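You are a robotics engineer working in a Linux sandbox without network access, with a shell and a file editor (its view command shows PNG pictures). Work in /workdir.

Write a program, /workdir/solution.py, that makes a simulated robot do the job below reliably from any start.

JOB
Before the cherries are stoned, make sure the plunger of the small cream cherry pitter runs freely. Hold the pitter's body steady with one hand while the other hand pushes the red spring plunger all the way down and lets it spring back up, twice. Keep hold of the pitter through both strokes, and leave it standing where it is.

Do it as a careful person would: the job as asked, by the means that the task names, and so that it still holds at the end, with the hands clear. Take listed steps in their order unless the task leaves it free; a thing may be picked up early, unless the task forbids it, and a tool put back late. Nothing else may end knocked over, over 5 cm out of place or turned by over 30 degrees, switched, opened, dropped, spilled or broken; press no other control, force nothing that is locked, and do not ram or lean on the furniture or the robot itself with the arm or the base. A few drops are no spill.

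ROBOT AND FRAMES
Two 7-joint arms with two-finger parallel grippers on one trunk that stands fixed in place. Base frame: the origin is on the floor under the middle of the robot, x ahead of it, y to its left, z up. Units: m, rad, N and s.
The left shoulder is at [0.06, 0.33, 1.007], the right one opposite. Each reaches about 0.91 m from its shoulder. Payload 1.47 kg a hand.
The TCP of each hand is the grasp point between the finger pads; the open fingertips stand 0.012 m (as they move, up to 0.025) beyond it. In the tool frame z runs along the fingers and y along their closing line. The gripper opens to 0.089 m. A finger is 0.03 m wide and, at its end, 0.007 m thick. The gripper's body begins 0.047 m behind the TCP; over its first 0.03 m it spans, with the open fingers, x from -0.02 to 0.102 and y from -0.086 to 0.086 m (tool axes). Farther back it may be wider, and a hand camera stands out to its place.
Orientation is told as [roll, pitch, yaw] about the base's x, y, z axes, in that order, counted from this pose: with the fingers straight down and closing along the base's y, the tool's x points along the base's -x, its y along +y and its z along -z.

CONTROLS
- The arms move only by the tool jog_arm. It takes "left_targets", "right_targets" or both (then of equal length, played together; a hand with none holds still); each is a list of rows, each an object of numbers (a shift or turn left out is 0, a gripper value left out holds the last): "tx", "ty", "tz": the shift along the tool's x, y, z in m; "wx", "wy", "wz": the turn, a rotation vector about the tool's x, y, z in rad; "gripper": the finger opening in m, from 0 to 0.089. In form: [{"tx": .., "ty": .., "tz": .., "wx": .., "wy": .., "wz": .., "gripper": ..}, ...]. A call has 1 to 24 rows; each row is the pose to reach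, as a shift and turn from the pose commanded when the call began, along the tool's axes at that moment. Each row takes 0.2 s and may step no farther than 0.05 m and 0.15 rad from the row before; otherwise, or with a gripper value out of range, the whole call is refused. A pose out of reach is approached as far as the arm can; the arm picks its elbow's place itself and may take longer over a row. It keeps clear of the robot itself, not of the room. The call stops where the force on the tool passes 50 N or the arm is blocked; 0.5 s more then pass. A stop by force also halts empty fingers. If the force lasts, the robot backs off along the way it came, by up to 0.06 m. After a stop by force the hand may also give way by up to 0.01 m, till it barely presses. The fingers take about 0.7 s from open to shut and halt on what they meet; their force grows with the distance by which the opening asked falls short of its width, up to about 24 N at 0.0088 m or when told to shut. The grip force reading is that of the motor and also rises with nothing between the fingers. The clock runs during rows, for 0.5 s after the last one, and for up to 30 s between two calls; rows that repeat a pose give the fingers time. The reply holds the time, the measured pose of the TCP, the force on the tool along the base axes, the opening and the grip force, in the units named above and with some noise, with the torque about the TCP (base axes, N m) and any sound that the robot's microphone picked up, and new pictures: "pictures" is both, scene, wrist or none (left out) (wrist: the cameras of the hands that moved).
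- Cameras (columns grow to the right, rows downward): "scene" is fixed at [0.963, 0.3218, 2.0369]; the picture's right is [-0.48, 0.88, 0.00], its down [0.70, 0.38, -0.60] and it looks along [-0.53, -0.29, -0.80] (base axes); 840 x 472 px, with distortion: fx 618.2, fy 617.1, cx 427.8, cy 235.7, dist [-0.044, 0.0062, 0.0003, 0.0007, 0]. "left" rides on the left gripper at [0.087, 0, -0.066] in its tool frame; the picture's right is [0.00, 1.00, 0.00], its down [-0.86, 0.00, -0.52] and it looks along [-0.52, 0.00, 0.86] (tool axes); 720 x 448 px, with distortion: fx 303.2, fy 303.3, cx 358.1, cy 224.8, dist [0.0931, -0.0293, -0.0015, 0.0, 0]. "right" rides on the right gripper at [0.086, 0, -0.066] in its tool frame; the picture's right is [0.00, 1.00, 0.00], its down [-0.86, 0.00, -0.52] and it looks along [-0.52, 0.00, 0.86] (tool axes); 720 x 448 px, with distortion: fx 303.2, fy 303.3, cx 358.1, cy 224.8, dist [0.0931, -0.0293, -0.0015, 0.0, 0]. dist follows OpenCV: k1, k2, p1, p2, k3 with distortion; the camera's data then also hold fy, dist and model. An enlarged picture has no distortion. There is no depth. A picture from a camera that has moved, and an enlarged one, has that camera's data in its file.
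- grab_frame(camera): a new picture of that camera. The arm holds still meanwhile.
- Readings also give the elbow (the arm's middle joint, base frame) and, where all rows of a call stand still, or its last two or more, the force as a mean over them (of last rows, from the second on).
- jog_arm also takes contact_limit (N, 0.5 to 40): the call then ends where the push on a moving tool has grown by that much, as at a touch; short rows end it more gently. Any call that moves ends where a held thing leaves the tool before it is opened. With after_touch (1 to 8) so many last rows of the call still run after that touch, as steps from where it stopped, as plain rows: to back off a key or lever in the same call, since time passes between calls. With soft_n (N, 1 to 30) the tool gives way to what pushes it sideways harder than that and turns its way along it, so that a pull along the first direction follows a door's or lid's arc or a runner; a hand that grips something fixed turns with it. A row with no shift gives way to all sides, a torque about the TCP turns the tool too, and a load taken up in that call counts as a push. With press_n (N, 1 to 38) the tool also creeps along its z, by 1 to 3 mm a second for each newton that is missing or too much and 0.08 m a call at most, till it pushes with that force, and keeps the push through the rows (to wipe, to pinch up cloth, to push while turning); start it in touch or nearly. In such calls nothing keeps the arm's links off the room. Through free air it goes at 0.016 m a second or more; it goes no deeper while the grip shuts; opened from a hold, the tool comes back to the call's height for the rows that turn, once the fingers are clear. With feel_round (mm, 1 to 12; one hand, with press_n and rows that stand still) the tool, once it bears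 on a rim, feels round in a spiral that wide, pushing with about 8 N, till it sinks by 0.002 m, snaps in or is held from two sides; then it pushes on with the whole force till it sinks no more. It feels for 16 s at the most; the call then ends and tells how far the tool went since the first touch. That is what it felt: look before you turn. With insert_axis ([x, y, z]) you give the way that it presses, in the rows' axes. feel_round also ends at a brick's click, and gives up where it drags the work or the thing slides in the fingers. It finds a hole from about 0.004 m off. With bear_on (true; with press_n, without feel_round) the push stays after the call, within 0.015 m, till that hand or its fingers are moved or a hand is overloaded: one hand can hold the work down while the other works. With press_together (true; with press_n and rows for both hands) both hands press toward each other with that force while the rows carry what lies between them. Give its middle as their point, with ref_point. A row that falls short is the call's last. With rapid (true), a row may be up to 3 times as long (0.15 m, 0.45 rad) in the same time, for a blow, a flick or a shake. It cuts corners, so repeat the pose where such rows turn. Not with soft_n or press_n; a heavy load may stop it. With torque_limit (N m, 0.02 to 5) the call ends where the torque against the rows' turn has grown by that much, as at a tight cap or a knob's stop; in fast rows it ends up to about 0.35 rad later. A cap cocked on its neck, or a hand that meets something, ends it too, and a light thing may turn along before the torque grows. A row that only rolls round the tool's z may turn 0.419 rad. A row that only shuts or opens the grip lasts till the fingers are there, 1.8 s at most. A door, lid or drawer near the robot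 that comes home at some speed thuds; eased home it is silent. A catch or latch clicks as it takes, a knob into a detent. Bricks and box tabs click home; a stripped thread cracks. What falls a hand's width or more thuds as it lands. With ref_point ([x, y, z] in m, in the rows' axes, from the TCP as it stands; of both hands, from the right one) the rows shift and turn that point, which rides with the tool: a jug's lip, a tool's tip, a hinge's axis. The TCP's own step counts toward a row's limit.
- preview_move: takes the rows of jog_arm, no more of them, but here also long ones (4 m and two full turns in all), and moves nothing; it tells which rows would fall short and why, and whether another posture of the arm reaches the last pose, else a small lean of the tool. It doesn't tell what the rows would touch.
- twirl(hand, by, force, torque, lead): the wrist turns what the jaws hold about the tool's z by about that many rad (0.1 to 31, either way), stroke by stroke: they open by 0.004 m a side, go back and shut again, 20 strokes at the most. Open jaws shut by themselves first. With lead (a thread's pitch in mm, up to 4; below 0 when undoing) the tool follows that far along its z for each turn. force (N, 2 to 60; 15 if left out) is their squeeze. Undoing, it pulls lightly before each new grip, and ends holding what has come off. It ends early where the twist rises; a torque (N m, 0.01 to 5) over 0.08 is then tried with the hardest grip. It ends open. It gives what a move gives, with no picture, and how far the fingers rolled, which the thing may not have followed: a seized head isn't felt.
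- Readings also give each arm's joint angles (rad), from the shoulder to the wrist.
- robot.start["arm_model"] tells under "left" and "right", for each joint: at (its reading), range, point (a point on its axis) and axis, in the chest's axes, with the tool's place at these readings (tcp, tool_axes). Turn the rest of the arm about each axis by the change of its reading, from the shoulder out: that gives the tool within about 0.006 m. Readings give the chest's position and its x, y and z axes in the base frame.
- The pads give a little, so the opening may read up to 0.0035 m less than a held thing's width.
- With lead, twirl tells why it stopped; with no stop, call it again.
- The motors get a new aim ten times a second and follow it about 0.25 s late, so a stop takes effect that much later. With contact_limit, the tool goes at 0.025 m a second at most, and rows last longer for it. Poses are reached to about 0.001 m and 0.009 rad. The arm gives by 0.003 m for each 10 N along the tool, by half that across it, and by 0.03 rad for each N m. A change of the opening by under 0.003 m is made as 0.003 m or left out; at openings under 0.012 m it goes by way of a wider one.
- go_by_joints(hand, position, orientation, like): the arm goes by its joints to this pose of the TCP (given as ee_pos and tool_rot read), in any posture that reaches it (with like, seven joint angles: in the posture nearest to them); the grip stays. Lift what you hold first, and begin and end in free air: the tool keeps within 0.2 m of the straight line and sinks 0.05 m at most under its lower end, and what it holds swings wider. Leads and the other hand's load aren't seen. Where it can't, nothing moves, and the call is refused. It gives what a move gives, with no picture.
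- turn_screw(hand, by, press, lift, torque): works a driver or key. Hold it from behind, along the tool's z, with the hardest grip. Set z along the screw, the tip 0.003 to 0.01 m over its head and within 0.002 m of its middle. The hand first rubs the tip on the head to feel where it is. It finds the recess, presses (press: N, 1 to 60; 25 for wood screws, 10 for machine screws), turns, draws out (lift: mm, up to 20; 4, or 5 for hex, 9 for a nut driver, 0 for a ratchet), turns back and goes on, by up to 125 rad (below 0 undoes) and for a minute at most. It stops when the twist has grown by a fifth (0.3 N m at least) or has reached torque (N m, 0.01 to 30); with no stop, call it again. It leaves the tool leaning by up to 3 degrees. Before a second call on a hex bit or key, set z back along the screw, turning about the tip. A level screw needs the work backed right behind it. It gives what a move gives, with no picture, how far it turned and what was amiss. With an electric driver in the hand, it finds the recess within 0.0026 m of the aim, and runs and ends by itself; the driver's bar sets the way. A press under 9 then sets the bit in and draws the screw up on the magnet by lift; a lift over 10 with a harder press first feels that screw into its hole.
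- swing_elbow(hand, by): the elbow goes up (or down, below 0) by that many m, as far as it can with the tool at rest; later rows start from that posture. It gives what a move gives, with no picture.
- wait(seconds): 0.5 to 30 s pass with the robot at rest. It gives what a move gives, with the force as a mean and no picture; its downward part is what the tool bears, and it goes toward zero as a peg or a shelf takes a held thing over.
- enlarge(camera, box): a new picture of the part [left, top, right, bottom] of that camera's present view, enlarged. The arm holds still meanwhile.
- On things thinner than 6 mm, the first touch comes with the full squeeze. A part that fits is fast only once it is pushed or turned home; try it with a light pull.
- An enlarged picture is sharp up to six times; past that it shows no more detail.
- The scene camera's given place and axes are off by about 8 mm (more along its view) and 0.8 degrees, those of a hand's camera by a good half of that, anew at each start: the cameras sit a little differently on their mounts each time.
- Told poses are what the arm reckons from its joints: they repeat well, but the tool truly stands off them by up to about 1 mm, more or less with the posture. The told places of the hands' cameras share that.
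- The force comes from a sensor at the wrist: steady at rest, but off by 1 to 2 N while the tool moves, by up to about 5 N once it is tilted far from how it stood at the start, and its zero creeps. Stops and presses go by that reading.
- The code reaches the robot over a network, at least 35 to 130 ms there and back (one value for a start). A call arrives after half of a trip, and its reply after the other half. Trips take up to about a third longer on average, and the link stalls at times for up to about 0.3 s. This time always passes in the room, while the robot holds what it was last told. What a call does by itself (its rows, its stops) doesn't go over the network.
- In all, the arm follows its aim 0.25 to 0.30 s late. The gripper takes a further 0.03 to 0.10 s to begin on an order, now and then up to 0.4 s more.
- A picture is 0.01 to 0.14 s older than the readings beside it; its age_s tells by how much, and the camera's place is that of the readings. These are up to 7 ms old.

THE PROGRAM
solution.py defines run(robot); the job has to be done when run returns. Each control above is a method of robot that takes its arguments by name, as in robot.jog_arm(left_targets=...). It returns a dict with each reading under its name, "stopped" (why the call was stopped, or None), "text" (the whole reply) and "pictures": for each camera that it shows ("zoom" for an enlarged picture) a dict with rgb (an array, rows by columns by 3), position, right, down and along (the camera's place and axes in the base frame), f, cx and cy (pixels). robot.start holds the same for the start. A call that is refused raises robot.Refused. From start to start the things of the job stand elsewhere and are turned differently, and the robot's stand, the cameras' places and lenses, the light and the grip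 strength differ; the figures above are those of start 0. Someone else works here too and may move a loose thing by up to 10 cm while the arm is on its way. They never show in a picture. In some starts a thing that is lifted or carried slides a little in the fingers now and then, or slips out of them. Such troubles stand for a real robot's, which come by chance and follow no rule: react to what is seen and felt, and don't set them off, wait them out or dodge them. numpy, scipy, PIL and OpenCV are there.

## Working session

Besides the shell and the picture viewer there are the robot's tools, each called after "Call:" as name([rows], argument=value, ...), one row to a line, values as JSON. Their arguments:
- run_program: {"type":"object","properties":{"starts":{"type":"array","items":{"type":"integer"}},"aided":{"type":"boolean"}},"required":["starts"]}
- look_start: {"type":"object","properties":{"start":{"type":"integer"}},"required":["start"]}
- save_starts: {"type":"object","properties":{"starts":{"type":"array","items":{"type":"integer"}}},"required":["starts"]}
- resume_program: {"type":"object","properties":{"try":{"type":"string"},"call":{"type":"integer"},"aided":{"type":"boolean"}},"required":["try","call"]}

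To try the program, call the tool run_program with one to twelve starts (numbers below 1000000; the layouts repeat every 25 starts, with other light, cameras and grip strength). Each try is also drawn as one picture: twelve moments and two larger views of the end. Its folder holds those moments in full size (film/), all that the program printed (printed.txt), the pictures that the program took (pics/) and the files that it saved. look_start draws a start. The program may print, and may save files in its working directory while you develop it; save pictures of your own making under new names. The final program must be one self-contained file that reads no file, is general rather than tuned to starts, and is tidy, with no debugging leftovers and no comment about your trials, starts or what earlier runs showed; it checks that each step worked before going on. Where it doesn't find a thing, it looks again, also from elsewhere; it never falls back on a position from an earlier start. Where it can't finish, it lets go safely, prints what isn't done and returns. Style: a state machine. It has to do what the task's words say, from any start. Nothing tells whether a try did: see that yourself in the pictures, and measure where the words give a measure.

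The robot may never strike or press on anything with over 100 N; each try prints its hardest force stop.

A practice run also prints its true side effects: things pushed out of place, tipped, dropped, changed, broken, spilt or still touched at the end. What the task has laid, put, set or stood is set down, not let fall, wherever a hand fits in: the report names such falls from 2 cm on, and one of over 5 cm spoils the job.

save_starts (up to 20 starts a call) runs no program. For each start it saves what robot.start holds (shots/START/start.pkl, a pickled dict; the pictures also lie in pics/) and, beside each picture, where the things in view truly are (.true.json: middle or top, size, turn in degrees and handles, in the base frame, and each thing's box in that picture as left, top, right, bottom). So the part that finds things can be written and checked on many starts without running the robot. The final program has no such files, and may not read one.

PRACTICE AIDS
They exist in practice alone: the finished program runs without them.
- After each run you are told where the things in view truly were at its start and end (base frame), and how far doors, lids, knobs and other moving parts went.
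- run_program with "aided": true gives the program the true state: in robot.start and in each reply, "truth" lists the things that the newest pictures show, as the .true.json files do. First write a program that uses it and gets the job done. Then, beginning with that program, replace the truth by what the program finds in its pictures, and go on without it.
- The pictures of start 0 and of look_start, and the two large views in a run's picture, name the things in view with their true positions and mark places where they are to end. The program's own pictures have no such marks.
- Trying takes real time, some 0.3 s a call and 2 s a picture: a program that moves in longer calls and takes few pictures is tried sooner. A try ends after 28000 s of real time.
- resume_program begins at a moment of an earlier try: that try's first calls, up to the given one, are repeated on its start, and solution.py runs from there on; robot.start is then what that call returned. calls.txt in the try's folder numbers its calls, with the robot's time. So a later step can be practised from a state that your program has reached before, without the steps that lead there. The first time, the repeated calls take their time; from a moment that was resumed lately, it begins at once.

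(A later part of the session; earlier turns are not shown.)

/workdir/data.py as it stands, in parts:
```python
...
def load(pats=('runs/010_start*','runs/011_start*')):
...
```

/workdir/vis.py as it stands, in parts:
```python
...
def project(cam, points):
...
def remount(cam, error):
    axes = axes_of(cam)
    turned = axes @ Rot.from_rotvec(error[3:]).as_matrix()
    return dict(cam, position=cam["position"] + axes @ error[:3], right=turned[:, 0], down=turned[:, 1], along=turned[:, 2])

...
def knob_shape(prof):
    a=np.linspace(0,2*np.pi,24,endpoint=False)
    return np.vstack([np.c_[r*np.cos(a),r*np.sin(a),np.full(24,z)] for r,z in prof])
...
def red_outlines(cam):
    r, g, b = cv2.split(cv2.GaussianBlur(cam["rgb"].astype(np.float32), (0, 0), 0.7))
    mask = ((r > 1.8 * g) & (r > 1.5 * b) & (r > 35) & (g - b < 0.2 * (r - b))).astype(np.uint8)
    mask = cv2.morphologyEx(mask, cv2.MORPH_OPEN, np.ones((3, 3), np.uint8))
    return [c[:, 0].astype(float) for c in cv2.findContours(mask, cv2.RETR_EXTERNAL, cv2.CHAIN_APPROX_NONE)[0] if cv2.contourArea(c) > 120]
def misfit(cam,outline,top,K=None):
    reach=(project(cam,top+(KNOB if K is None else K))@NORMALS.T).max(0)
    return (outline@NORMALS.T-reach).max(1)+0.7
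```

```bash
cd /workdir && ls && cat common.py && cat aided1.py && cat vis.py && cat data.py && cat t1.py
```

```text
E.pkl
aided1.py
clear.py
common.py
data.py
explore_base.py
kin.py
mont.py
pics
runs
scan.py
scan2.py
shots
solution.py
start0
t1.py
view
vis.py
import numpy as np, cv2
from scipy.spatial.transform import Rotation as Rot
R0=np.diag([-1.,1,-1])
def rot_of(rpy): return Rot.from_euler('xyz',rpy).as_matrix()@R0
def rpy_of(R): return Rot.from_matrix(R@R0.T).as_euler('xyz')
def pose(r,h): return np.array(r[h+'_ee_pos'],float), rot_of(r[h+'_tool_rot'])
def rows_to(p0,R_0,p1,R1,grip=None,step=0.04,turn=0.13):
    d=R_0.T@(p1-p0); w=Rot.from_matrix(R_0.T@R1).as_rotvec()
    n=max(1,int(np.ceil(max(np.linalg.norm(d)/step,np.linalg.norm(w)/turn))))
    out=[]
    for k in range(1,n+1):
        r=dict(zip(['tx','ty','tz','wx','wy','wz'],map(float,np.r_[d,w]*k/n)))
        if grip is not None: r['gripper']=grip
        out.append(r)
    return out
def aim(az,dip):
    z=np.array([np.cos(dip)*np.cos(az),np.cos(dip)*np.sin(az),-np.sin(dip)])
    x=np.array([np.sin(dip)*np.cos(az),np.sin(dip)*np.sin(az),np.cos(dip)])
    return np.c_[x,np.cross(z,x),z]
def project(c,P):
    d=np.atleast_2d(P)-c['position']; z=d@c['along']; x=d@c['right']/z; y=d@c['down']/z
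    k1,k2,p1,p2,k3=c.get('dist',np.zeros(5)); r2=x*x+y*y; k=1+r2*(k1+r2*(k2+r2*k3))
    return np.c_[c['cx']+c['f']*(x*k+2*p1*x*y+p2*(r2+2*x*x)), c['cy']+c.get('fy',c['f'])*(y*k+p1*(r2+2*y*y)+2*p2*x*y)]
import numpy as np, cv2
from scipy.spatial.transform import Rotation as Rot
R0=np.diag([-1.,1,-1])
def rot_of(rpy): return Rot.from_euler('xyz',rpy).as_matrix()@R0
def rpy_of(R): return Rot.from_matrix(R@R0.T).as_euler('xyz')
def pose(r,h): return np.array(r[h+'_ee_pos'],float), rot_of(r[h+'_tool_rot'])
def rows_to(p0,R_0,p1,R1,grip=None,step=0.04,turn=0.13):
    d=R_0.T@(p1-p0); w=Rot.from_matrix(R_0.T@R1).as_rotvec()
    n=max(1,int(np.ceil(max(np.linalg.norm(d)/step,np.linalg.norm(w)/turn))))
    out=[]
    for k in range(1,n+1):
        r=dict(zip(['tx','ty','tz','wx','wy','wz'],map(float,np.r_[d,w]*k/n)))
        if grip is not None: r['gripper']=grip
        out.append(r)
    return out
def aim(az,dip):
    z=np.array([np.cos(dip)*np.cos(az),np.cos(dip)*np.sin(az),-np.sin(dip)])
    x=np.array([np.sin(dip)*np.cos(az),np.sin(dip)*np.sin(az),np.cos(dip)])
    return np.c_[x,np.cross(z,x),z]
def project(c,P):
    d=np.atleast_2d(P)-c['position']; z=d@c['along']; x=d@c['right']/z; y=d@c['down']/z
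    k1,k2,p1,p2,k3=c.get('dist',np.zeros(5)); r2=x*x+y*y; k=1+r2*(k1+r2*(k2+r2*k3))
    return np.c_[c['cx']+c['f']*(x*k+2*p1*x*y+p2*(r2+2*x*x)), c['cy']+c.get('fy',c['f'])*(y*k+p1*(r2+2*y*y)+2*p2*x*y)]
import pickle
D=np.radians
np.set_printoptions(precision=4,suppress=True,linewidth=200)
S={'left':1,'right':-1}
class W:
    def __init__(s,robot): s.robot=robot; s.r=robot.start; s.log=[('start',robot.start)]; s.K=None
    def note(s,tag):
        if s.r.get('pictures'): s.log.append((tag,dict(s.r)))
        for t in s.r.get('truth') or []:
            if t['name']=='pitter plunger':
                K=np.array([*t['centre'][:2],1.122])
                if s.K is not None and np.linalg.norm(K-s.K)>.003: print('MOVED',tag,s.K,K)
                s.K=K
    def move(s,goals,pictures='none',tag='',**kw):
        n=1
        for h,(p,R,g) in goals.items(): n=max(n,len(rows_to(*pose(s.r,h),p,R)))
        a={}
        for h,(p,R,g) in goals.items():
            p0,Ra=pose(s.r,h); v=np.r_[Ra.T@(p-p0),Rot.from_matrix(Ra.T@R).as_rotvec()]
            a[h+'_targets']=[dict(zip(['tx','ty','tz','wx','wy','wz','gripper'],map(float,np.r_[v*k/n,g]))) for k in range(1,n+1)]
        s.r=s.robot.jog_arm(pictures=pictures,**a,**kw); s.note(tag)
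        for h,(p,R,g) in goals.items():
            p0,Ra=pose(s.r,h)
            if np.linalg.norm(p0-p)>.003 or s.r['stopped'] or tag in('around','hover'):
              print(tag,h,'err',p0-p,'q',np.round(s.r[h+'_joint angles'],1),'el',np.round(s.r[h+'_elbow'],2),s.r['stopped'])
        return s.r
def run(robot):
    w=W(robot); w.note('s')
    try: job(robot,w)
    finally: pickle.dump(w.log,open('log.pkl','wb'))
def job(robot,w):
    T={t['name']:t for t in robot.start['truth']}
    w.move({h:(np.array([.3,.22*s,1.32]),aim(-s*np.pi/2,np.pi/2),.089) for h,s in S.items()},tag='half')
    sv={h:(np.array([.4,.16*s,1.38]),aim(D(-15*s),D(38)),.089) for h,s in S.items()}
    w.move(sv)
    for h in S: w.r=robot.swing_elbow(hand=h,by=0.1)
    w.move(sv,'both','survey')
    for attempt in range(3):
        K=w.K.copy()
        gap={'left':T['pecan sheller lever']['pivot'][1]-K[1]-.04,'right':K[1]-T['seltzer maker']['centre'][1]-.06}
        P='left' if gap['left']+.04>gap['right'] else 'right'; H='left' if P=='right' else 'right'; s=S[P]
        ha=np.interp(gap[H],[.05,.07,.15],[22,13,6]); pa=np.interp(gap[P],[.1,.19,.28],[10,17,35])
        RH=aim(D(-ha*s),D(12)); RP=aim(D(-pa*s),D(48)); post=K+[-.052,0,-.154]-.008*RH[:,2]; fw=aim(D(-ha*s),0)[:,2]
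        stand=post-.11*fw+[0,0,.11]
        entry=stand-max(0,(stand[0]-.38))/fw[0]*fw; entry[2]=1.17
        tip=RP@[-.015,0,.025]; hover=K+[0,0,.03]-tip-.12*RP[:,2]
        w.move({H:(entry,RH,.089)},'both','entry'); w.r=robot.swing_elbow(hand=H,by=0.2)
        w.move({H:(stand,RH,.089),P:(hover,RP,.089)},'both','hover')
        if np.linalg.norm(K-w.K)>.003: w.move({H:(entry,RH,.089)}); w.move(sv,'both','survey'); continue
        w.move({H:(post-.055*fw+[0,0,.01],RH,.05),P:(hover,RP,.089)},'both','near')
        if np.linalg.norm(K-w.K)>.003: w.move({H:(stand,RH,.089)});w.move({H:(entry,RH,.089)}); w.move(sv,'both','survey'); continue
        w.move({H:(post,RH,.05)},'both','around',contact_limit=4)
        break
    w.r=robot.jog_arm(**{H+'_targets':[{'gripper':g} for g in (.04,.033,.027,.022,.016,.01,0,0)]},pictures='wrist'); w.note('grip')
    print('grip',w.r[H+'_grip_width'],w.r[H+'_wrist_force'],w.r[H+'_torque'])
    w.move({P:(K+[0,0,.02]-tip-.06*RP[:,2],RP,0)},'both','over')
    w.move({P:(K+[0,0,.012]-tip,RP,0)},'none','ready')
    for k in range(2):
        p0,Ra=pose(w.r,P); rows=lambda zs:{P+'_targets':[dict(zip(['tx','ty','tz'],map(float,Ra.T@[0,0,z]))) for z in zs]}
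        w.r=robot.jog_arm(**rows([*np.linspace(-.011,-.088,8),-.088,-.088]),pictures='both' if k==0 else 'none'); w.note('down')
        p1,R1=pose(w.r,P); print('down',p1+R1@[-.015,0,.025]-K,w.r[P+'_wrist_force'],w.r[H+'_wrist_force'],w.r['stopped'], 'out of reach' in w.r['text'])
        w.r=robot.jog_arm(**rows(np.linspace(.022,.088,4)))
    w.move({P:(K+[0,0,.02]-tip-.06*RP[:,2],RP,0)},'both','over2')
    w.r=robot.jog_arm(**{H+'_targets':[{'gripper':g} for g in (.03,.04,.05)]})
    w.move({H:(post-.055*fw+[0,0,.01],RH,.05),P:(hover,RP,0)}); w.move({H:(stand,RH,.05)})
from common import *
from scipy.optimize import least_squares, minimize
from scipy.ndimage import map_coordinates

def project(cam, points):
    offset = np.asarray(points) - cam["position"]
    depth = np.maximum(offset @ cam["along"], 1e-3)
    x, y = offset @ cam["right"] / depth, offset @ cam["down"] / depth
    k1, k2, p1, p2, k3 = cam["dist"]
    r2 = np.minimum(x * x + y * y, 2.5)
    gain = 1 + r2 * (k1 + r2 * (k2 + r2 * k3))
    u = x * gain + 2 * p1 * x * y + p2 * (r2 + 2 * x * x)
    v = y * gain + p1 * (r2 + 2 * y * y) + 2 * p2 * x * y
    return np.stack([cam["cx"] + cam["f"] * u, cam["cy"] + cam["fy"] * v], -1)

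def ray(cam, pixel):
    lens = np.array([[cam["f"], 0, cam["cx"]], [0, cam["fy"], cam["cy"]], [0, 0, 1]])
    x, y = cv2.undistortPoints(np.array([[pixel]], float), lens, np.array(cam["dist"], float))[0, 0]
    way = cam["along"] + x * cam["right"] + y * cam["down"]
    return way / np.linalg.norm(way)

def sample(image, pixels):
    return map_coordinates(image, [pixels[..., 1], pixels[..., 0]], order=1, mode="nearest")

def axes_of(cam): return np.c_[cam["right"], cam["down"], cam["along"]]

def remount(cam, error):
    axes = axes_of(cam)
    turned = axes @ Rot.from_rotvec(error[3:]).as_matrix()
    return dict(cam, position=cam["position"] + axes @ error[:3], right=turned[:, 0], down=turned[:, 1], along=turned[:, 2])

FM=dict(pad=.0,tip=.0115,low=-.015,top=.0125,outer=.0515-.0445,topx=.015)
def finger_outline(opening, margin, m=FM):
    inner, outer = [], []
    y=opening/2
    for side in (1, -1):
        edges = [((.013, y, m['tip']), (-.011, y, m['tip']), (0, 0, 1), 14),
                 ((m['low'], y, .008), (m['low'], y, -.012), (-1, 0, 0), 12),
                 ((m['topx'], y + .003, m['top']), (m['topx'], y + .006, m['top']), (0, 0, 1), 8),
                 ((m['topx'], y + m['outer'], .011), (m['topx'], y + m['outer'], .002), (0, 1, 0), 10)]
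        for a, b, out, count in edges:
            line = np.linspace(a, b, count)
            step = margin * np.array(out) * (1 if out[1] else 2.5 if count>8 else 1)
            inner.append((line - step) * [1, side, 1]); outer.append((line + step) * [1, side, 1])
    return np.vstack(inner), np.vstack(outer)

def find_mount_error(replies, hand, m=FM, x0=None):
    place, turn = pose(replies[-1], hand)
    cam = replies[-1]["pictures"][hand]; opening=replies[-1][hand+'_grip_width']
    greys = [np.log(cv2.GaussianBlur(r["pictures"][hand]["rgb"].astype(np.float32).mean(2), (0, 0), 1.0) + 8) for r in replies]
    def contrast(view, margin, shift=0):
        inner, outer = (project(view, p @ turn.T + place - shift) for p in finger_outline(opening, margin, m))
        return np.mean([np.tanh(2 * (sample(g, outer) - sample(g, inner))).mean(-1) for g in greys], 0)
    if x0 is None:
        steps = np.arange(-.015, .0151, .0015)
        shifts = np.stack(np.meshgrid(steps, steps, steps), -1).reshape(-1, 3)
        scores = contrast(cam, .0012, (shifts @ axes_of(cam).T)[:, None])
        x0=np.r_[shifts[scores.argmax()], 0, 0, 0]
    spread = np.repeat([.004, .005], 3)
    cost = lambda e: -contrast(remount(cam, e * spread), .0005) + .002 * (e[3:] ** 2).sum()
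    fit = minimize(cost, x0 / spread, method="Nelder-Mead", options=dict(initial_simplex=x0/spread+np.r_[np.zeros((1,6)),.3*np.eye(6)],xatol=.01,fatol=1e-4))
    return fit.x * spread, -fit.fun

PROFILE=np.array([(0,0),(.0185,-.0085),(.021,-.014),(.0195,-.021),(.014,-.026)])
def knob_shape(prof):
    a=np.linspace(0,2*np.pi,24,endpoint=False)
    return np.vstack([np.c_[r*np.cos(a),r*np.sin(a),np.full(24,z)] for r,z in prof])
KNOB=knob_shape(PROFILE)
NORMALS=np.array([(np.cos(a),np.sin(a)) for a in np.linspace(0,2*np.pi,48,endpoint=False)])
def red_outlines(cam):
    r, g, b = cv2.split(cv2.GaussianBlur(cam["rgb"].astype(np.float32), (0, 0), 0.7))
    mask = ((r > 1.8 * g) & (r > 1.5 * b) & (r > 35) & (g - b < 0.2 * (r - b))).astype(np.uint8)
    mask = cv2.morphologyEx(mask, cv2.MORPH_OPEN, np.ones((3, 3), np.uint8))
    return [c[:, 0].astype(float) for c in cv2.findContours(mask, cv2.RETR_EXTERNAL, cv2.CHAIN_APPROX_NONE)[0] if cv2.contourArea(c) > 120]
def misfit(cam,outline,top,K=None):
    reach=(project(cam,top+(KNOB if K is None else K))@NORMALS.T).max(0)
    return (outline@NORMALS.T-reach).max(1)+0.7
import pickle,glob,re,numpy as np
def load(pats=('runs/010_start*','runs/011_start*')):
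    out={}
    for pat in pats:
      for d in sorted(glob.glob(pat)):
        L=dict(pickle.load(open(d+'/log.pkl','rb')))
        T={t['name']:t for t in L['start']['truth']}
        L['K']=np.array(T['pitter plunger']['handles'][0]); L['T']=T
        L['H']=[k for k in L['grip']['pictures']][0]; L['P']='left' if L['H']=='right' else 'right'
        out[int(d.split('start')[1])]=L
    return out
from data import *; from vis import *; import time
np.set_printoptions(precision=1,suppress=True,linewidth=200)
Dt=load(); E={}; res=[]
for n,L in Dt.items():
    s='%3d'%n
    for h in (L['H'],L['P']):
        t0=time.time(); e,q=find_mount_error([L['start'],L['survey']],h); E[n,h]=e
        s+=' || %s %s %.2f'%(e[:3]*1000,np.degrees(e[3:]),q)
        for t in ('survey','hover'):
            c=remount(L[t]['pictures'][h],e); u=project(c,L['K']-[0,0,.014])
            o=min(red_outlines(c),key=lambda o:np.linalg.norm(o.mean(0)-u))
            f=least_squares(lambda p:misfit(c,o,p),L['K'],loss='cauchy',f_scale=.7,x_scale=.001)
            d=axes_of(c).T@(f.x-L['K']); v=axes_of(c).T@(L['K']-c['position']); d[:2]-=d[2]*v[:2]/v[2]
            s+=' %s'%(d*1000); res.append(d*1000)
    print(s)
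res=np.array(res).reshape(-1,4,3); print(res.mean(0),res.std(0),time.time()-t0); print(np.mean(list(E.values()),0)*1000,np.std(list(E.values()),0)*1000)
pickle.dump(E,open('E.pkl','wb'))
```

```bash
cd /workdir && ls runs runs/011_start* | head -60; python3 -c "
from data import *
Dt=load()
print(sorted(Dt))
L=Dt[sorted(Dt)[0]]
for k,v in L['T'].items(): print(k,v)
print(L['survey'].keys())
print({k:v for k,v in L['survey']['pictures']['left'].items() if k!='rgb'})
"; cat mont.py; nproc
```

```text
runs:
003_start3
003_start8
004_start3
005_start3
005_start6
006_start6
007_start3
008_start19
008_start2
008_start20
009_start20
010_start0
010_start19
010_start2
010_start20
011_start10
011_start11
011_start15
011_start18
011_start21
011_start4
011_start7
011_start8

runs/011_start10:
calls.txt
film
film.png
log.pkl
pics
printed.txt
solution.py

runs/011_start11:
calls.txt
film
film.png
log.pkl
pics
printed.txt
solution.py

runs/011_start15:
calls.txt
film
film.png
log.pkl
pics
printed.txt
solution.py

runs/011_start18:
calls.txt
film
film.png
log.pkl
pics
printed.txt
solution.py
[0, 2, 4, 7, 8, 10, 11, 15, 18, 19, 20, 21]
cherry pitter {'name': 'cherry pitter', 'centre': [0.541, 0.0, 0.969], 'size': [0.09, 0.111, 0.138], 'yaw': 90.0, 'tilt': 0, 'foot_top_z': [0.9, 1.038]}
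pitter plunger {'name': 'pitter plunger', 'centre': [0.552, 0.0, 1.096], 'handles': [[0.552, 0.0, 1.122]], 'moves': 'slides', 'axis': [0.0, 0.0, -1.0], 'now': -0.0, 'shut_open': [0.0, 0.066]}
seltzer maker {'name': 'seltzer maker', 'centre': [0.595, -0.25, 1.08], 'size': [0.12, 0.19, 0.36], 'yaw': 90.0, 'tilt': 0, 'foot_top_z': [0.9, 1.26]}
gas key {'name': 'gas key', 'centre': [0.63, -0.25, 1.262], 'handles': [[0.63, -0.25, 1.265]], 'moves': 'slides', 'axis': [0.0, 0.0, -1.0], 'now': -0.0, 'shut_open': [0.0, 0.002]}
pecan sheller lever {'name': 'pecan sheller lever', 'centre': [0.578, 0.23, 1.082], 'handles': [[0.59, 0.23, 1.151]], 'moves': 'turns', 'axis': [0.0, -1.0, 0.0], 'pivot': [0.556, 0.23, 0.959], 'now': 80.0, 'shut_open': [0.0, 80.0]}
sealing collar {'name': 'sealing collar', 'centre': [0.634, -0.25, 1.198], 'handles': [[0.69, -0.25, 1.17]], 'moves': 'slides', 'axis': [0.0, 0.0, -1.0], 'now': 0.0006, 'shut_open': [0.0, 0.037]}
dict_keys(['stopped', 'text', 'time', 'left_ee_pos', 'left_tool_rot', 'left_wrist_force', 'left_torque', 'left_grip_width', 'left_grip_force', 'left_joint angles', 'left_elbow', 'right_ee_pos', 'right_tool_rot', 'right_wrist_force', 'right_torque', 'right_grip_width', 'right_grip_force', 'right_joint angles', 'right_elbow', "left joints allow a turn about the tool's z of", "right joints allow a turn about the tool's z of", 'chest position', 'chest axes', 'truth', 'pictures'])
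{'position': array([0.4014, 0.159 , 1.4889]), 'right': array([-0.2547, -0.967 , -0.0023]), 'down': array([-0.9039,  0.2389, -0.3549]), 'along': array([ 0.3438, -0.0884, -0.935 ]), 'f': 303.2, 'cx': 358.1, 'cy': 224.8, 'fy': 303.3, 'dist': array([ 0.0931, -0.0293, -0.0015,  0.    ,  0.    ]), 'model': 'radial', 'age_s': 0.034}
import sys
from PIL import Image, ImageDraw
out=sys.argv[1]; cols=int(sys.argv[2]); sc=float(sys.argv[3]); fs=sys.argv[4:]
ims=[Image.open(f).convert('RGB') for f in fs]
ims=[i.resize((int(i.width*sc),int(i.height*sc)),Image.LANCZOS) for i in ims]
w=max(i.width for i in ims);h=max(i.height for i in ims)
M=Image.new('RGB',(w*cols,h*((len(ims)+cols-1)//cols)))
for k,im in enumerate(ims):
    ImageDraw.Draw(im).text((3,3),fs[k].replace('runs/','').replace('/pics',''),fill=(255,255,0)); M.paste(im,((k%cols)*w,(k//cols)*h))
M.save(out)
2
```

```bash
cd /workdir && cat > show.py <<'E'
from data import *
from PIL import Image
import sys
Dt=load()
n=int(sys.argv[1]); L=Dt[n]
ims=[]
for t in ('survey','hover','near','over'):
    for h in (L['H'],L['P']):
        if h in L[t]['pictures']: ims.append(L[t]['pictures'][h]['rgb'])
        else: ims.append(np.zeros((448,720,3),np.uint8))
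Image.fromarray(np.vstack([np.hstack(ims[i:i+2]) for i in range(0,8,2)])).save('view/s.png')
E
python3 show.py 7
```

```text
(no output)
```

View /workdir/view/s.png

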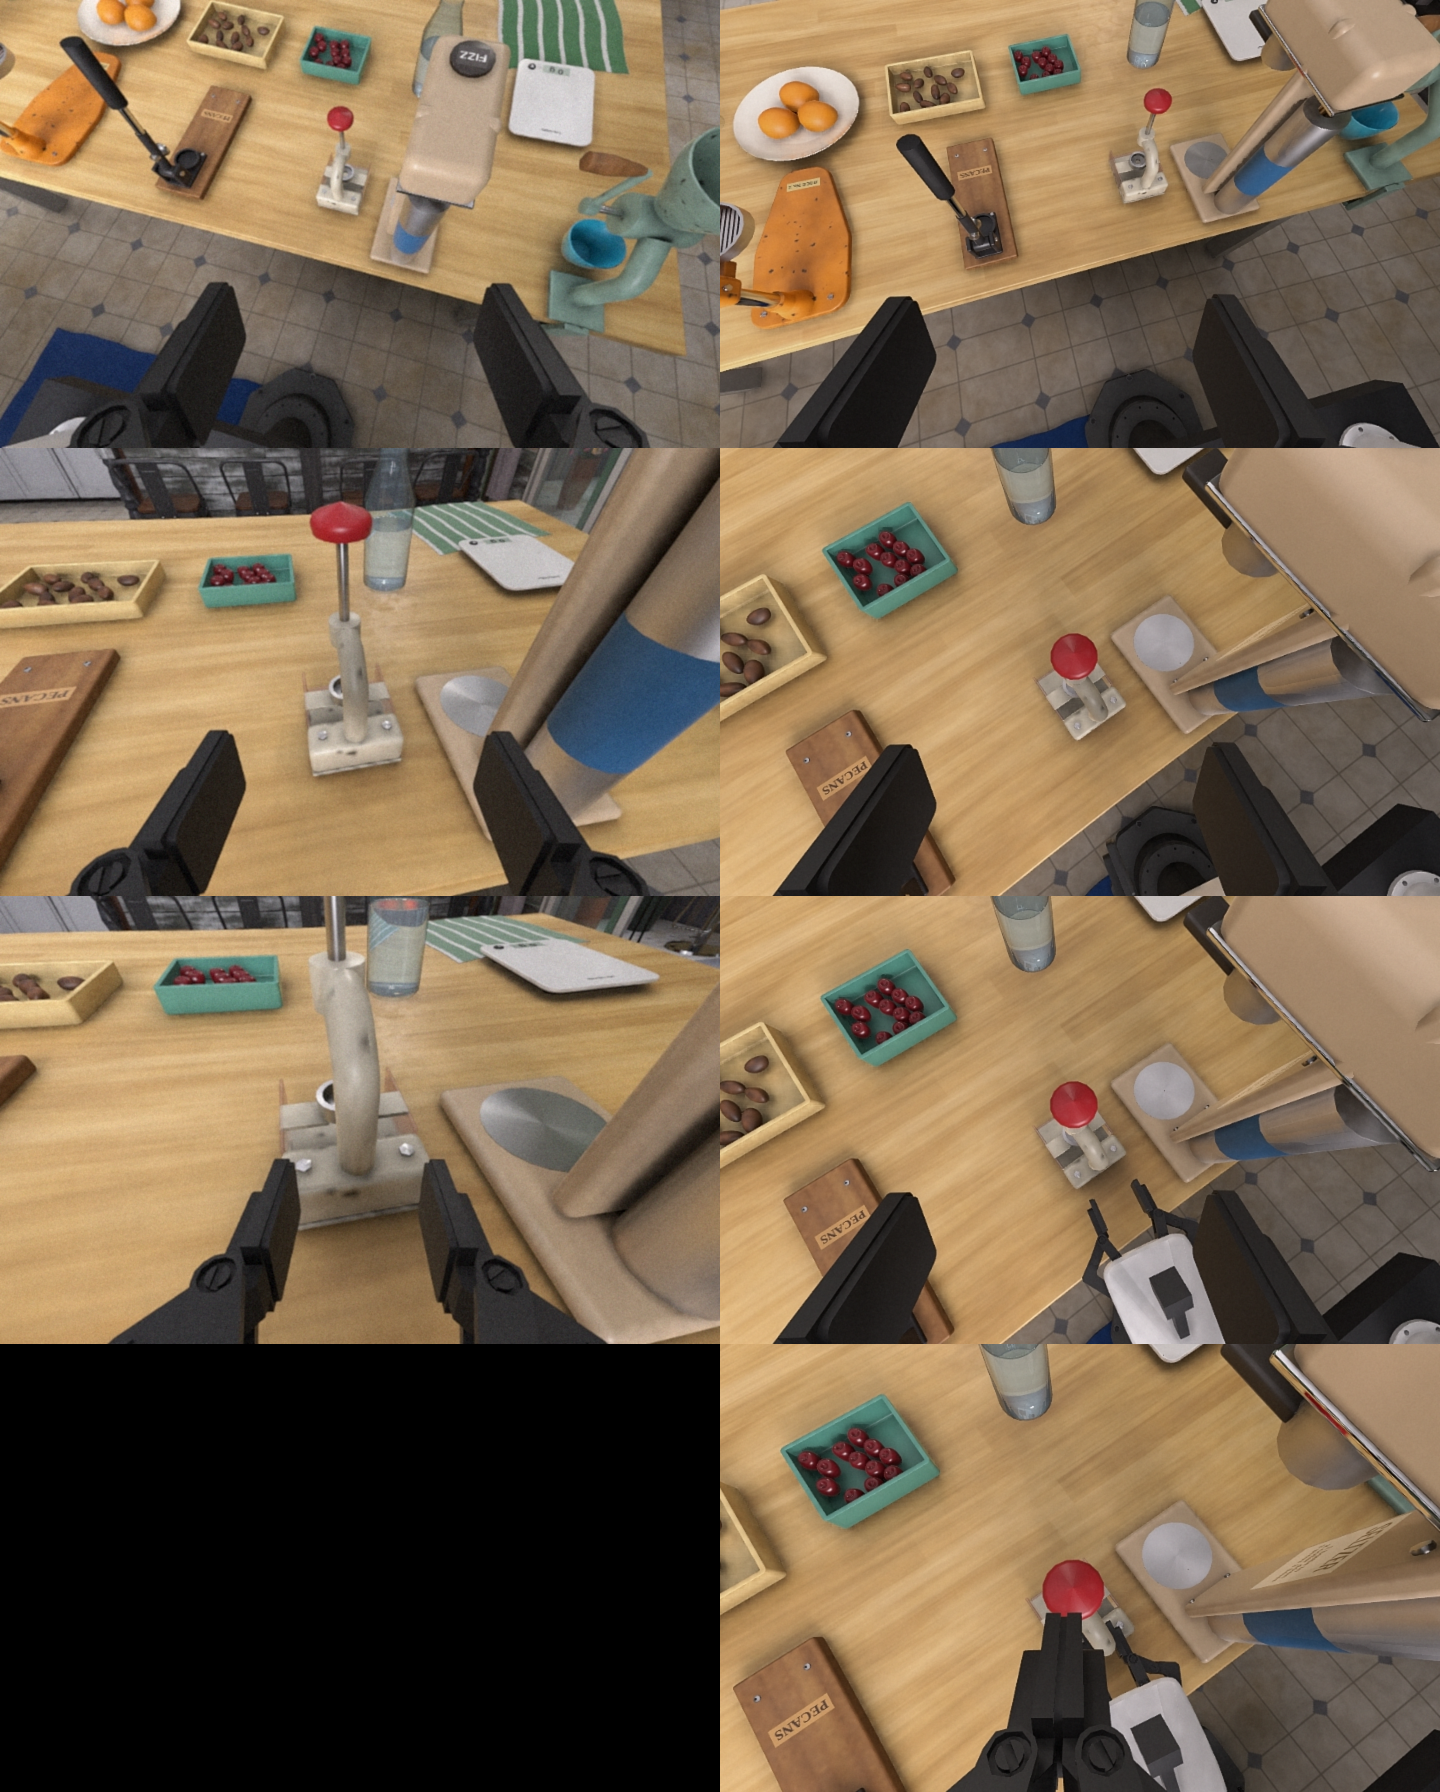

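```bash
cd /workdir && cat > t2.py <<'E'
from data import *; from vis import *; import time
np.set_printoptions(precision=2,suppress=True,linewidth=200)
Dt=load(); E=pickle.load(open('E.pkl','rb')); V=[]
for n,L in Dt.items():
    for h in (L['H'],L['P']):
        for t in ('survey','hover','entry'):
            if h not in L[t]['pictures']: continue
            c=remount(L[t]['pictures'][h],E[n,h]); u=project(c,L['K']-[0,0,.014])
            os_=red_outlines(c)
            if not os_: continue
            o=min(os_,key=lambda o:np.linalg.norm(o.mean(0)-u))
            if np.linalg.norm(o.mean(0)-u)>8: print('skip',n,h,t); continue
            V.append((n,h==L['H'],t,c,o,L['K']))
print(len(V))
sh=[np.zeros(2) for v in V]
def prof(p): return np.r_[[[0,p[8]/1000]],p[:8].reshape(4,2)/1000]
p=np.r_[PROFILE[1:].ravel()*1000,0,0]
for it in range(5):
    Ks=knob_shape(prof(p))
    for i,(n,isH,t,c,o,K) in enumerate(V):
        sh[i]=least_squares(lambda s:misfit(c,o-s,K,Ks)+p[9],sh[i],loss='cauchy',f_scale=.7).x
    def res(p):
        Ks=knob_shape(prof(p))
        return np.r_[np.concatenate([misfit(c,o-s,K,Ks)+p[9] for s,(n,isH,t,c,o,K) in zip(sh,V)]),p[8]*10]
    f=least_squares(res,p,loss='cauchy',f_scale=.7,max_nfev=15); p=f.x; print(p,f.cost,np.mean(sh,0))
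for t in ('survey','hover','entry'):
  for isH in (0,1):
    s=[sh[i] for i,v in enumerate(V) if v[2]==t and v[1]==isH]
    if s: print(t,isH,np.mean(s,0),np.std(s,0))
# zoom crops
ims=[]
Ks=knob_shape(prof(p))
for i,(n,isH,t,c,o,K) in enumerate(V):
    if t!='hover': continue
    u=project(c,K-[0,0,.014]).astype(int); M=np.array([[4,0,-4*(u[0]-45)],[0,4,-4*(u[1]-40)]],float)
    im=cv2.warpAffine(c['rgb'],M,(360,320),flags=cv2.INTER_CUBIC)
    hull=cv2.convexHull((((project(c,K+Ks)+sh[i])*4+M[:,2])).astype(np.int32)); cv2.polylines(im,[hull],True,(0,255,0),1)
    ims.append(im)
from PIL import Image
Image.fromarray(np.vstack([np.hstack(ims[i:i+4]) for i in range(0,min(20,len(ims)-3),4)])).save('view/s.png')
E
time python3 t2.py
```

```text
skip 0 right hover
skip 10 left entry
skip 8 right hover
57
[ 18.76  -8.67  21.08 -13.47  20.02 -19.39 -14.42 -20.14  -0.25   0.39] 1154.0034484633036 [-0.3 -1.4]
[ 19.22  -9.31  20.93 -13.31  19.32 -19.57 -16.3  -20.89  -0.48   0.25] 830.9486140074744 [-0.25 -1.15]
[ 19.57  -9.52  20.93 -13.19  19.21 -19.67 -15.75 -21.17  -0.52   0.27] 808.6762740773823 [-0.23 -1.07]
[ 19.76  -9.59  20.95 -13.13  19.18 -19.72 -15.71 -21.23  -0.52   0.29] 804.3048172684166 [-0.23 -1.04]
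[ 19.85  -9.63  20.96 -13.09  19.17 -19.74 -15.73 -21.24  -0.51   0.31] 803.1501137847984 [-0.23 -1.01]
survey 0 [-0.28 -0.01] [1.43 1.22]
survey 1 [-0.29 -0.58] [1.09 1.89]
hover 0 [-0.22 -0.96] [1.47 0.98]
hover 1 [ 0.03 -2.21] [1.13 1.9 ]
entry 1 [-0.34 -1.56] [0.86 1.79]
real	0m5.710s
user	0m8.008s
sys	0m0.340s
```

View /workdir/view/s.png

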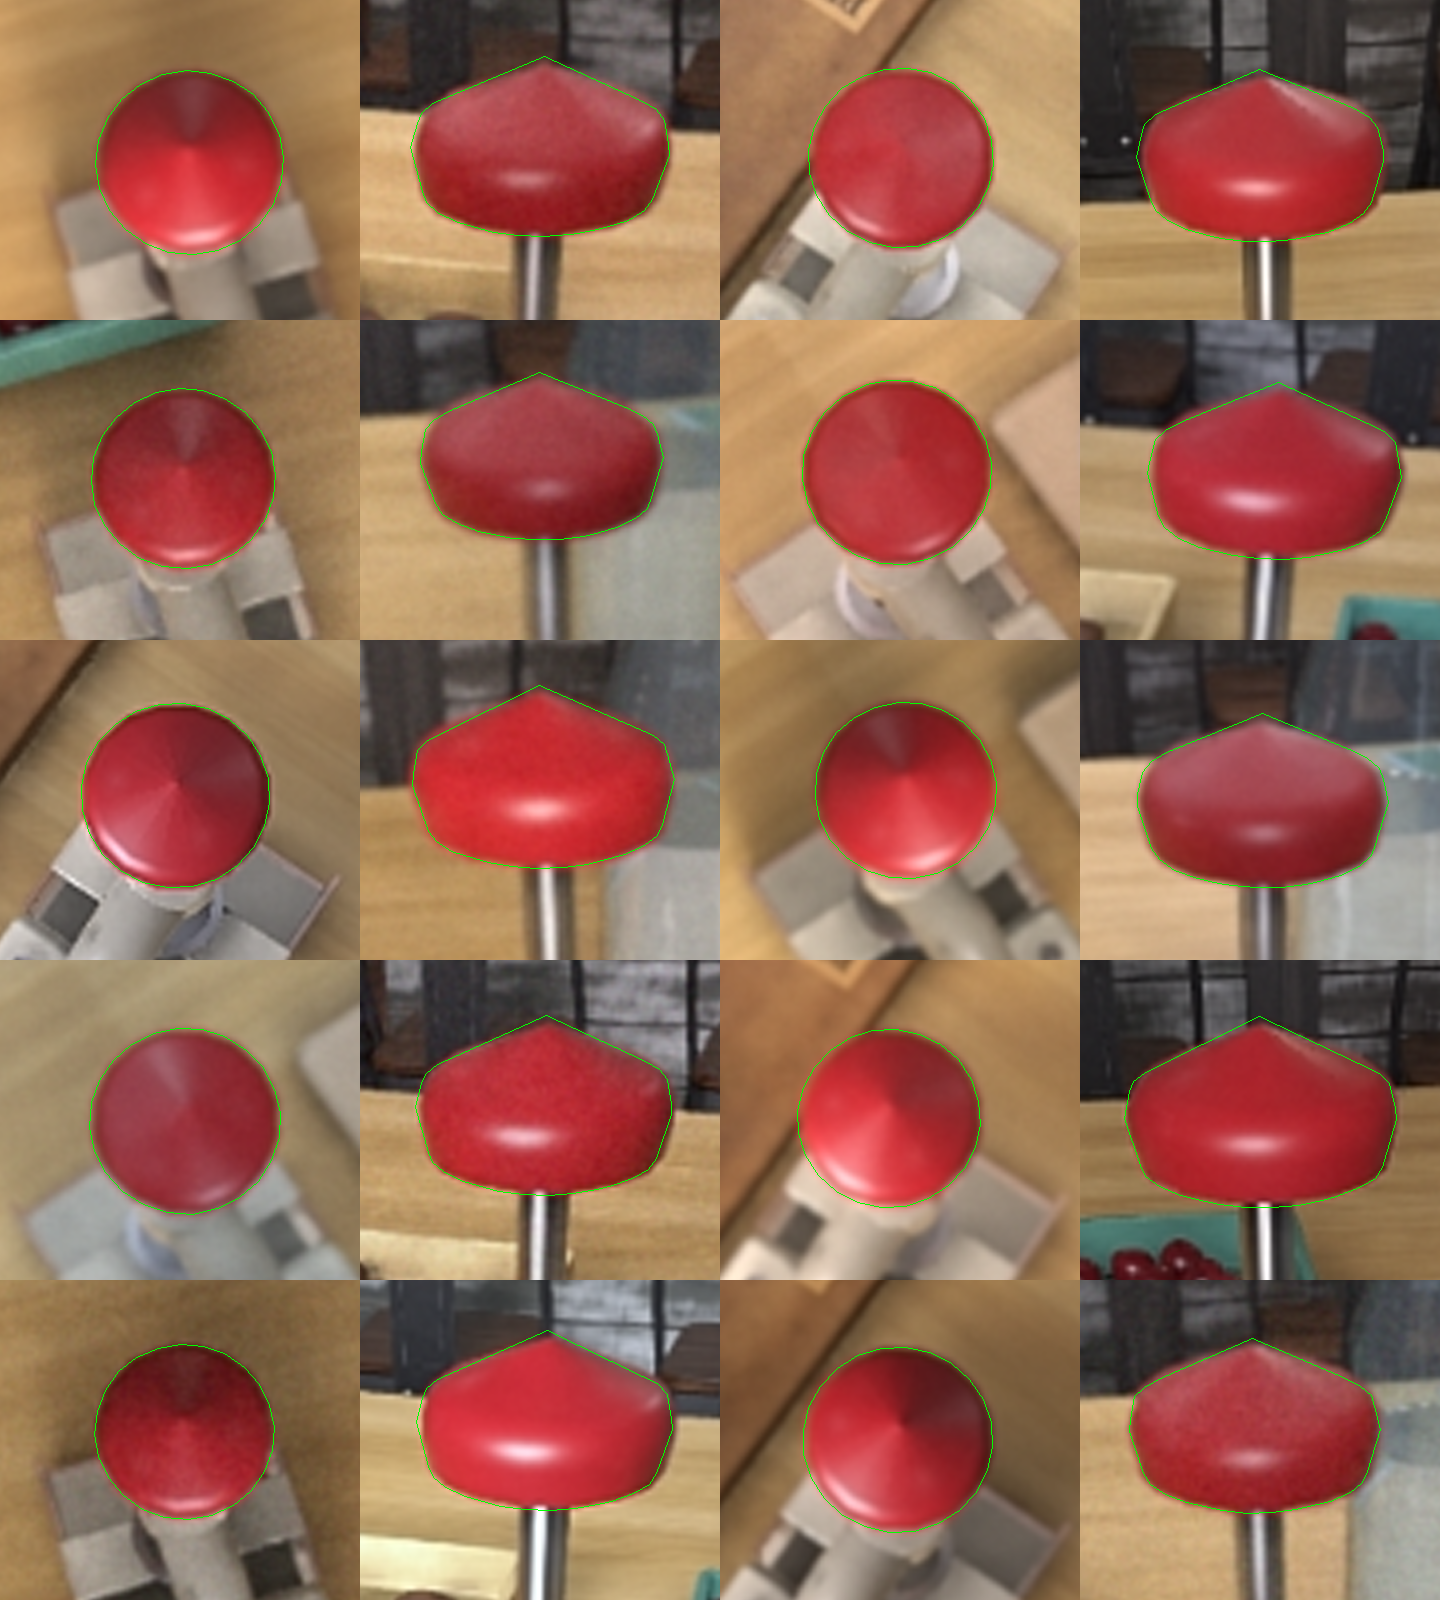

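```bash
cd /workdir && cat > t3.py <<'E'
from data import *; from vis import *
from PIL import Image
Dt=load(); E=pickle.load(open('E.pkl','rb'))
rows=[]
for n,L in Dt.items():
    K=L['K']; X,Y=np.meshgrid(np.arange(.12,-.2,-.002),np.arange(.36,-.36,-.002),indexing='ij')
    P=np.stack([X+K[0],Y+K[1],0*X+K[2]-.222],-1); r=[]
    for h in ('left','right'):
        c=remount(L['survey']['pictures'][h],E[n,h]); u=project(c,P).astype(np.float32)
        im=cv2.remap(c['rgb'],u[...,0],u[...,1],cv2.INTER_LINEAR); cv2.putText(im,str(n),(3,15),0,.5,(0,0,255)); r.append(im)
    rows.append(np.hstack(r))
Image.fromarray(np.vstack([np.hstack(rows[i:i+2]) for i in range(0,12,2)])).save('view/s.png')
# pitter geometry
ims=[]
for n in (7,11):
  L=Dt[n];K=L['K']
  for t,h in (('hover',L['H']),('hover',L['P']),('near',L['H'])):
    c=remount(L[t]['pictures'][h],E[n,h]); u=project(c,K+[-.03,0,-.16]).astype(int); z=4 if (t=='hover' and h==L['P']) else 2.5 if t=='hover' else 1.7
    M=np.array([[z,0,250-z*u[0]],[0,z,280-z*u[1]]],float)
    im=cv2.warpAffine(c['rgb'],M,(500,500),flags=cv2.INTER_CUBIC)
    def line(pts,col=(0,255,0)): cv2.polylines(im,[(project(c,K+np.array(pts))*z+M[:,2]).astype(np.int32)],False,col,1)
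    w=.037; a=-.066; b=-.03; top=-.19; 
    line([(b,w,top),(a,w,top),(a,-w,top),(b,-w,top),(b,w,top)]); line([(.04,w,-.222),(a,w,-.222),(a,-w,-.222),(.04,-w,-.222)],(255,0,0))
    line([(-.052,0,-.19),(-.052,0,-.135),(-.04,0,-.112),(-.02,0,-.1),(0,0,-.095),(0,0,0)],(0,0,255))
    ims.append(im)
Image.fromarray(np.vstack([np.hstack(ims[i:i+3]) for i in range(0,6,3)])).save('view/s2.png')
E
time python3 t3.py
```

```text
real	0m3.071s
user	0m2.798s
sys	0m0.355s
```

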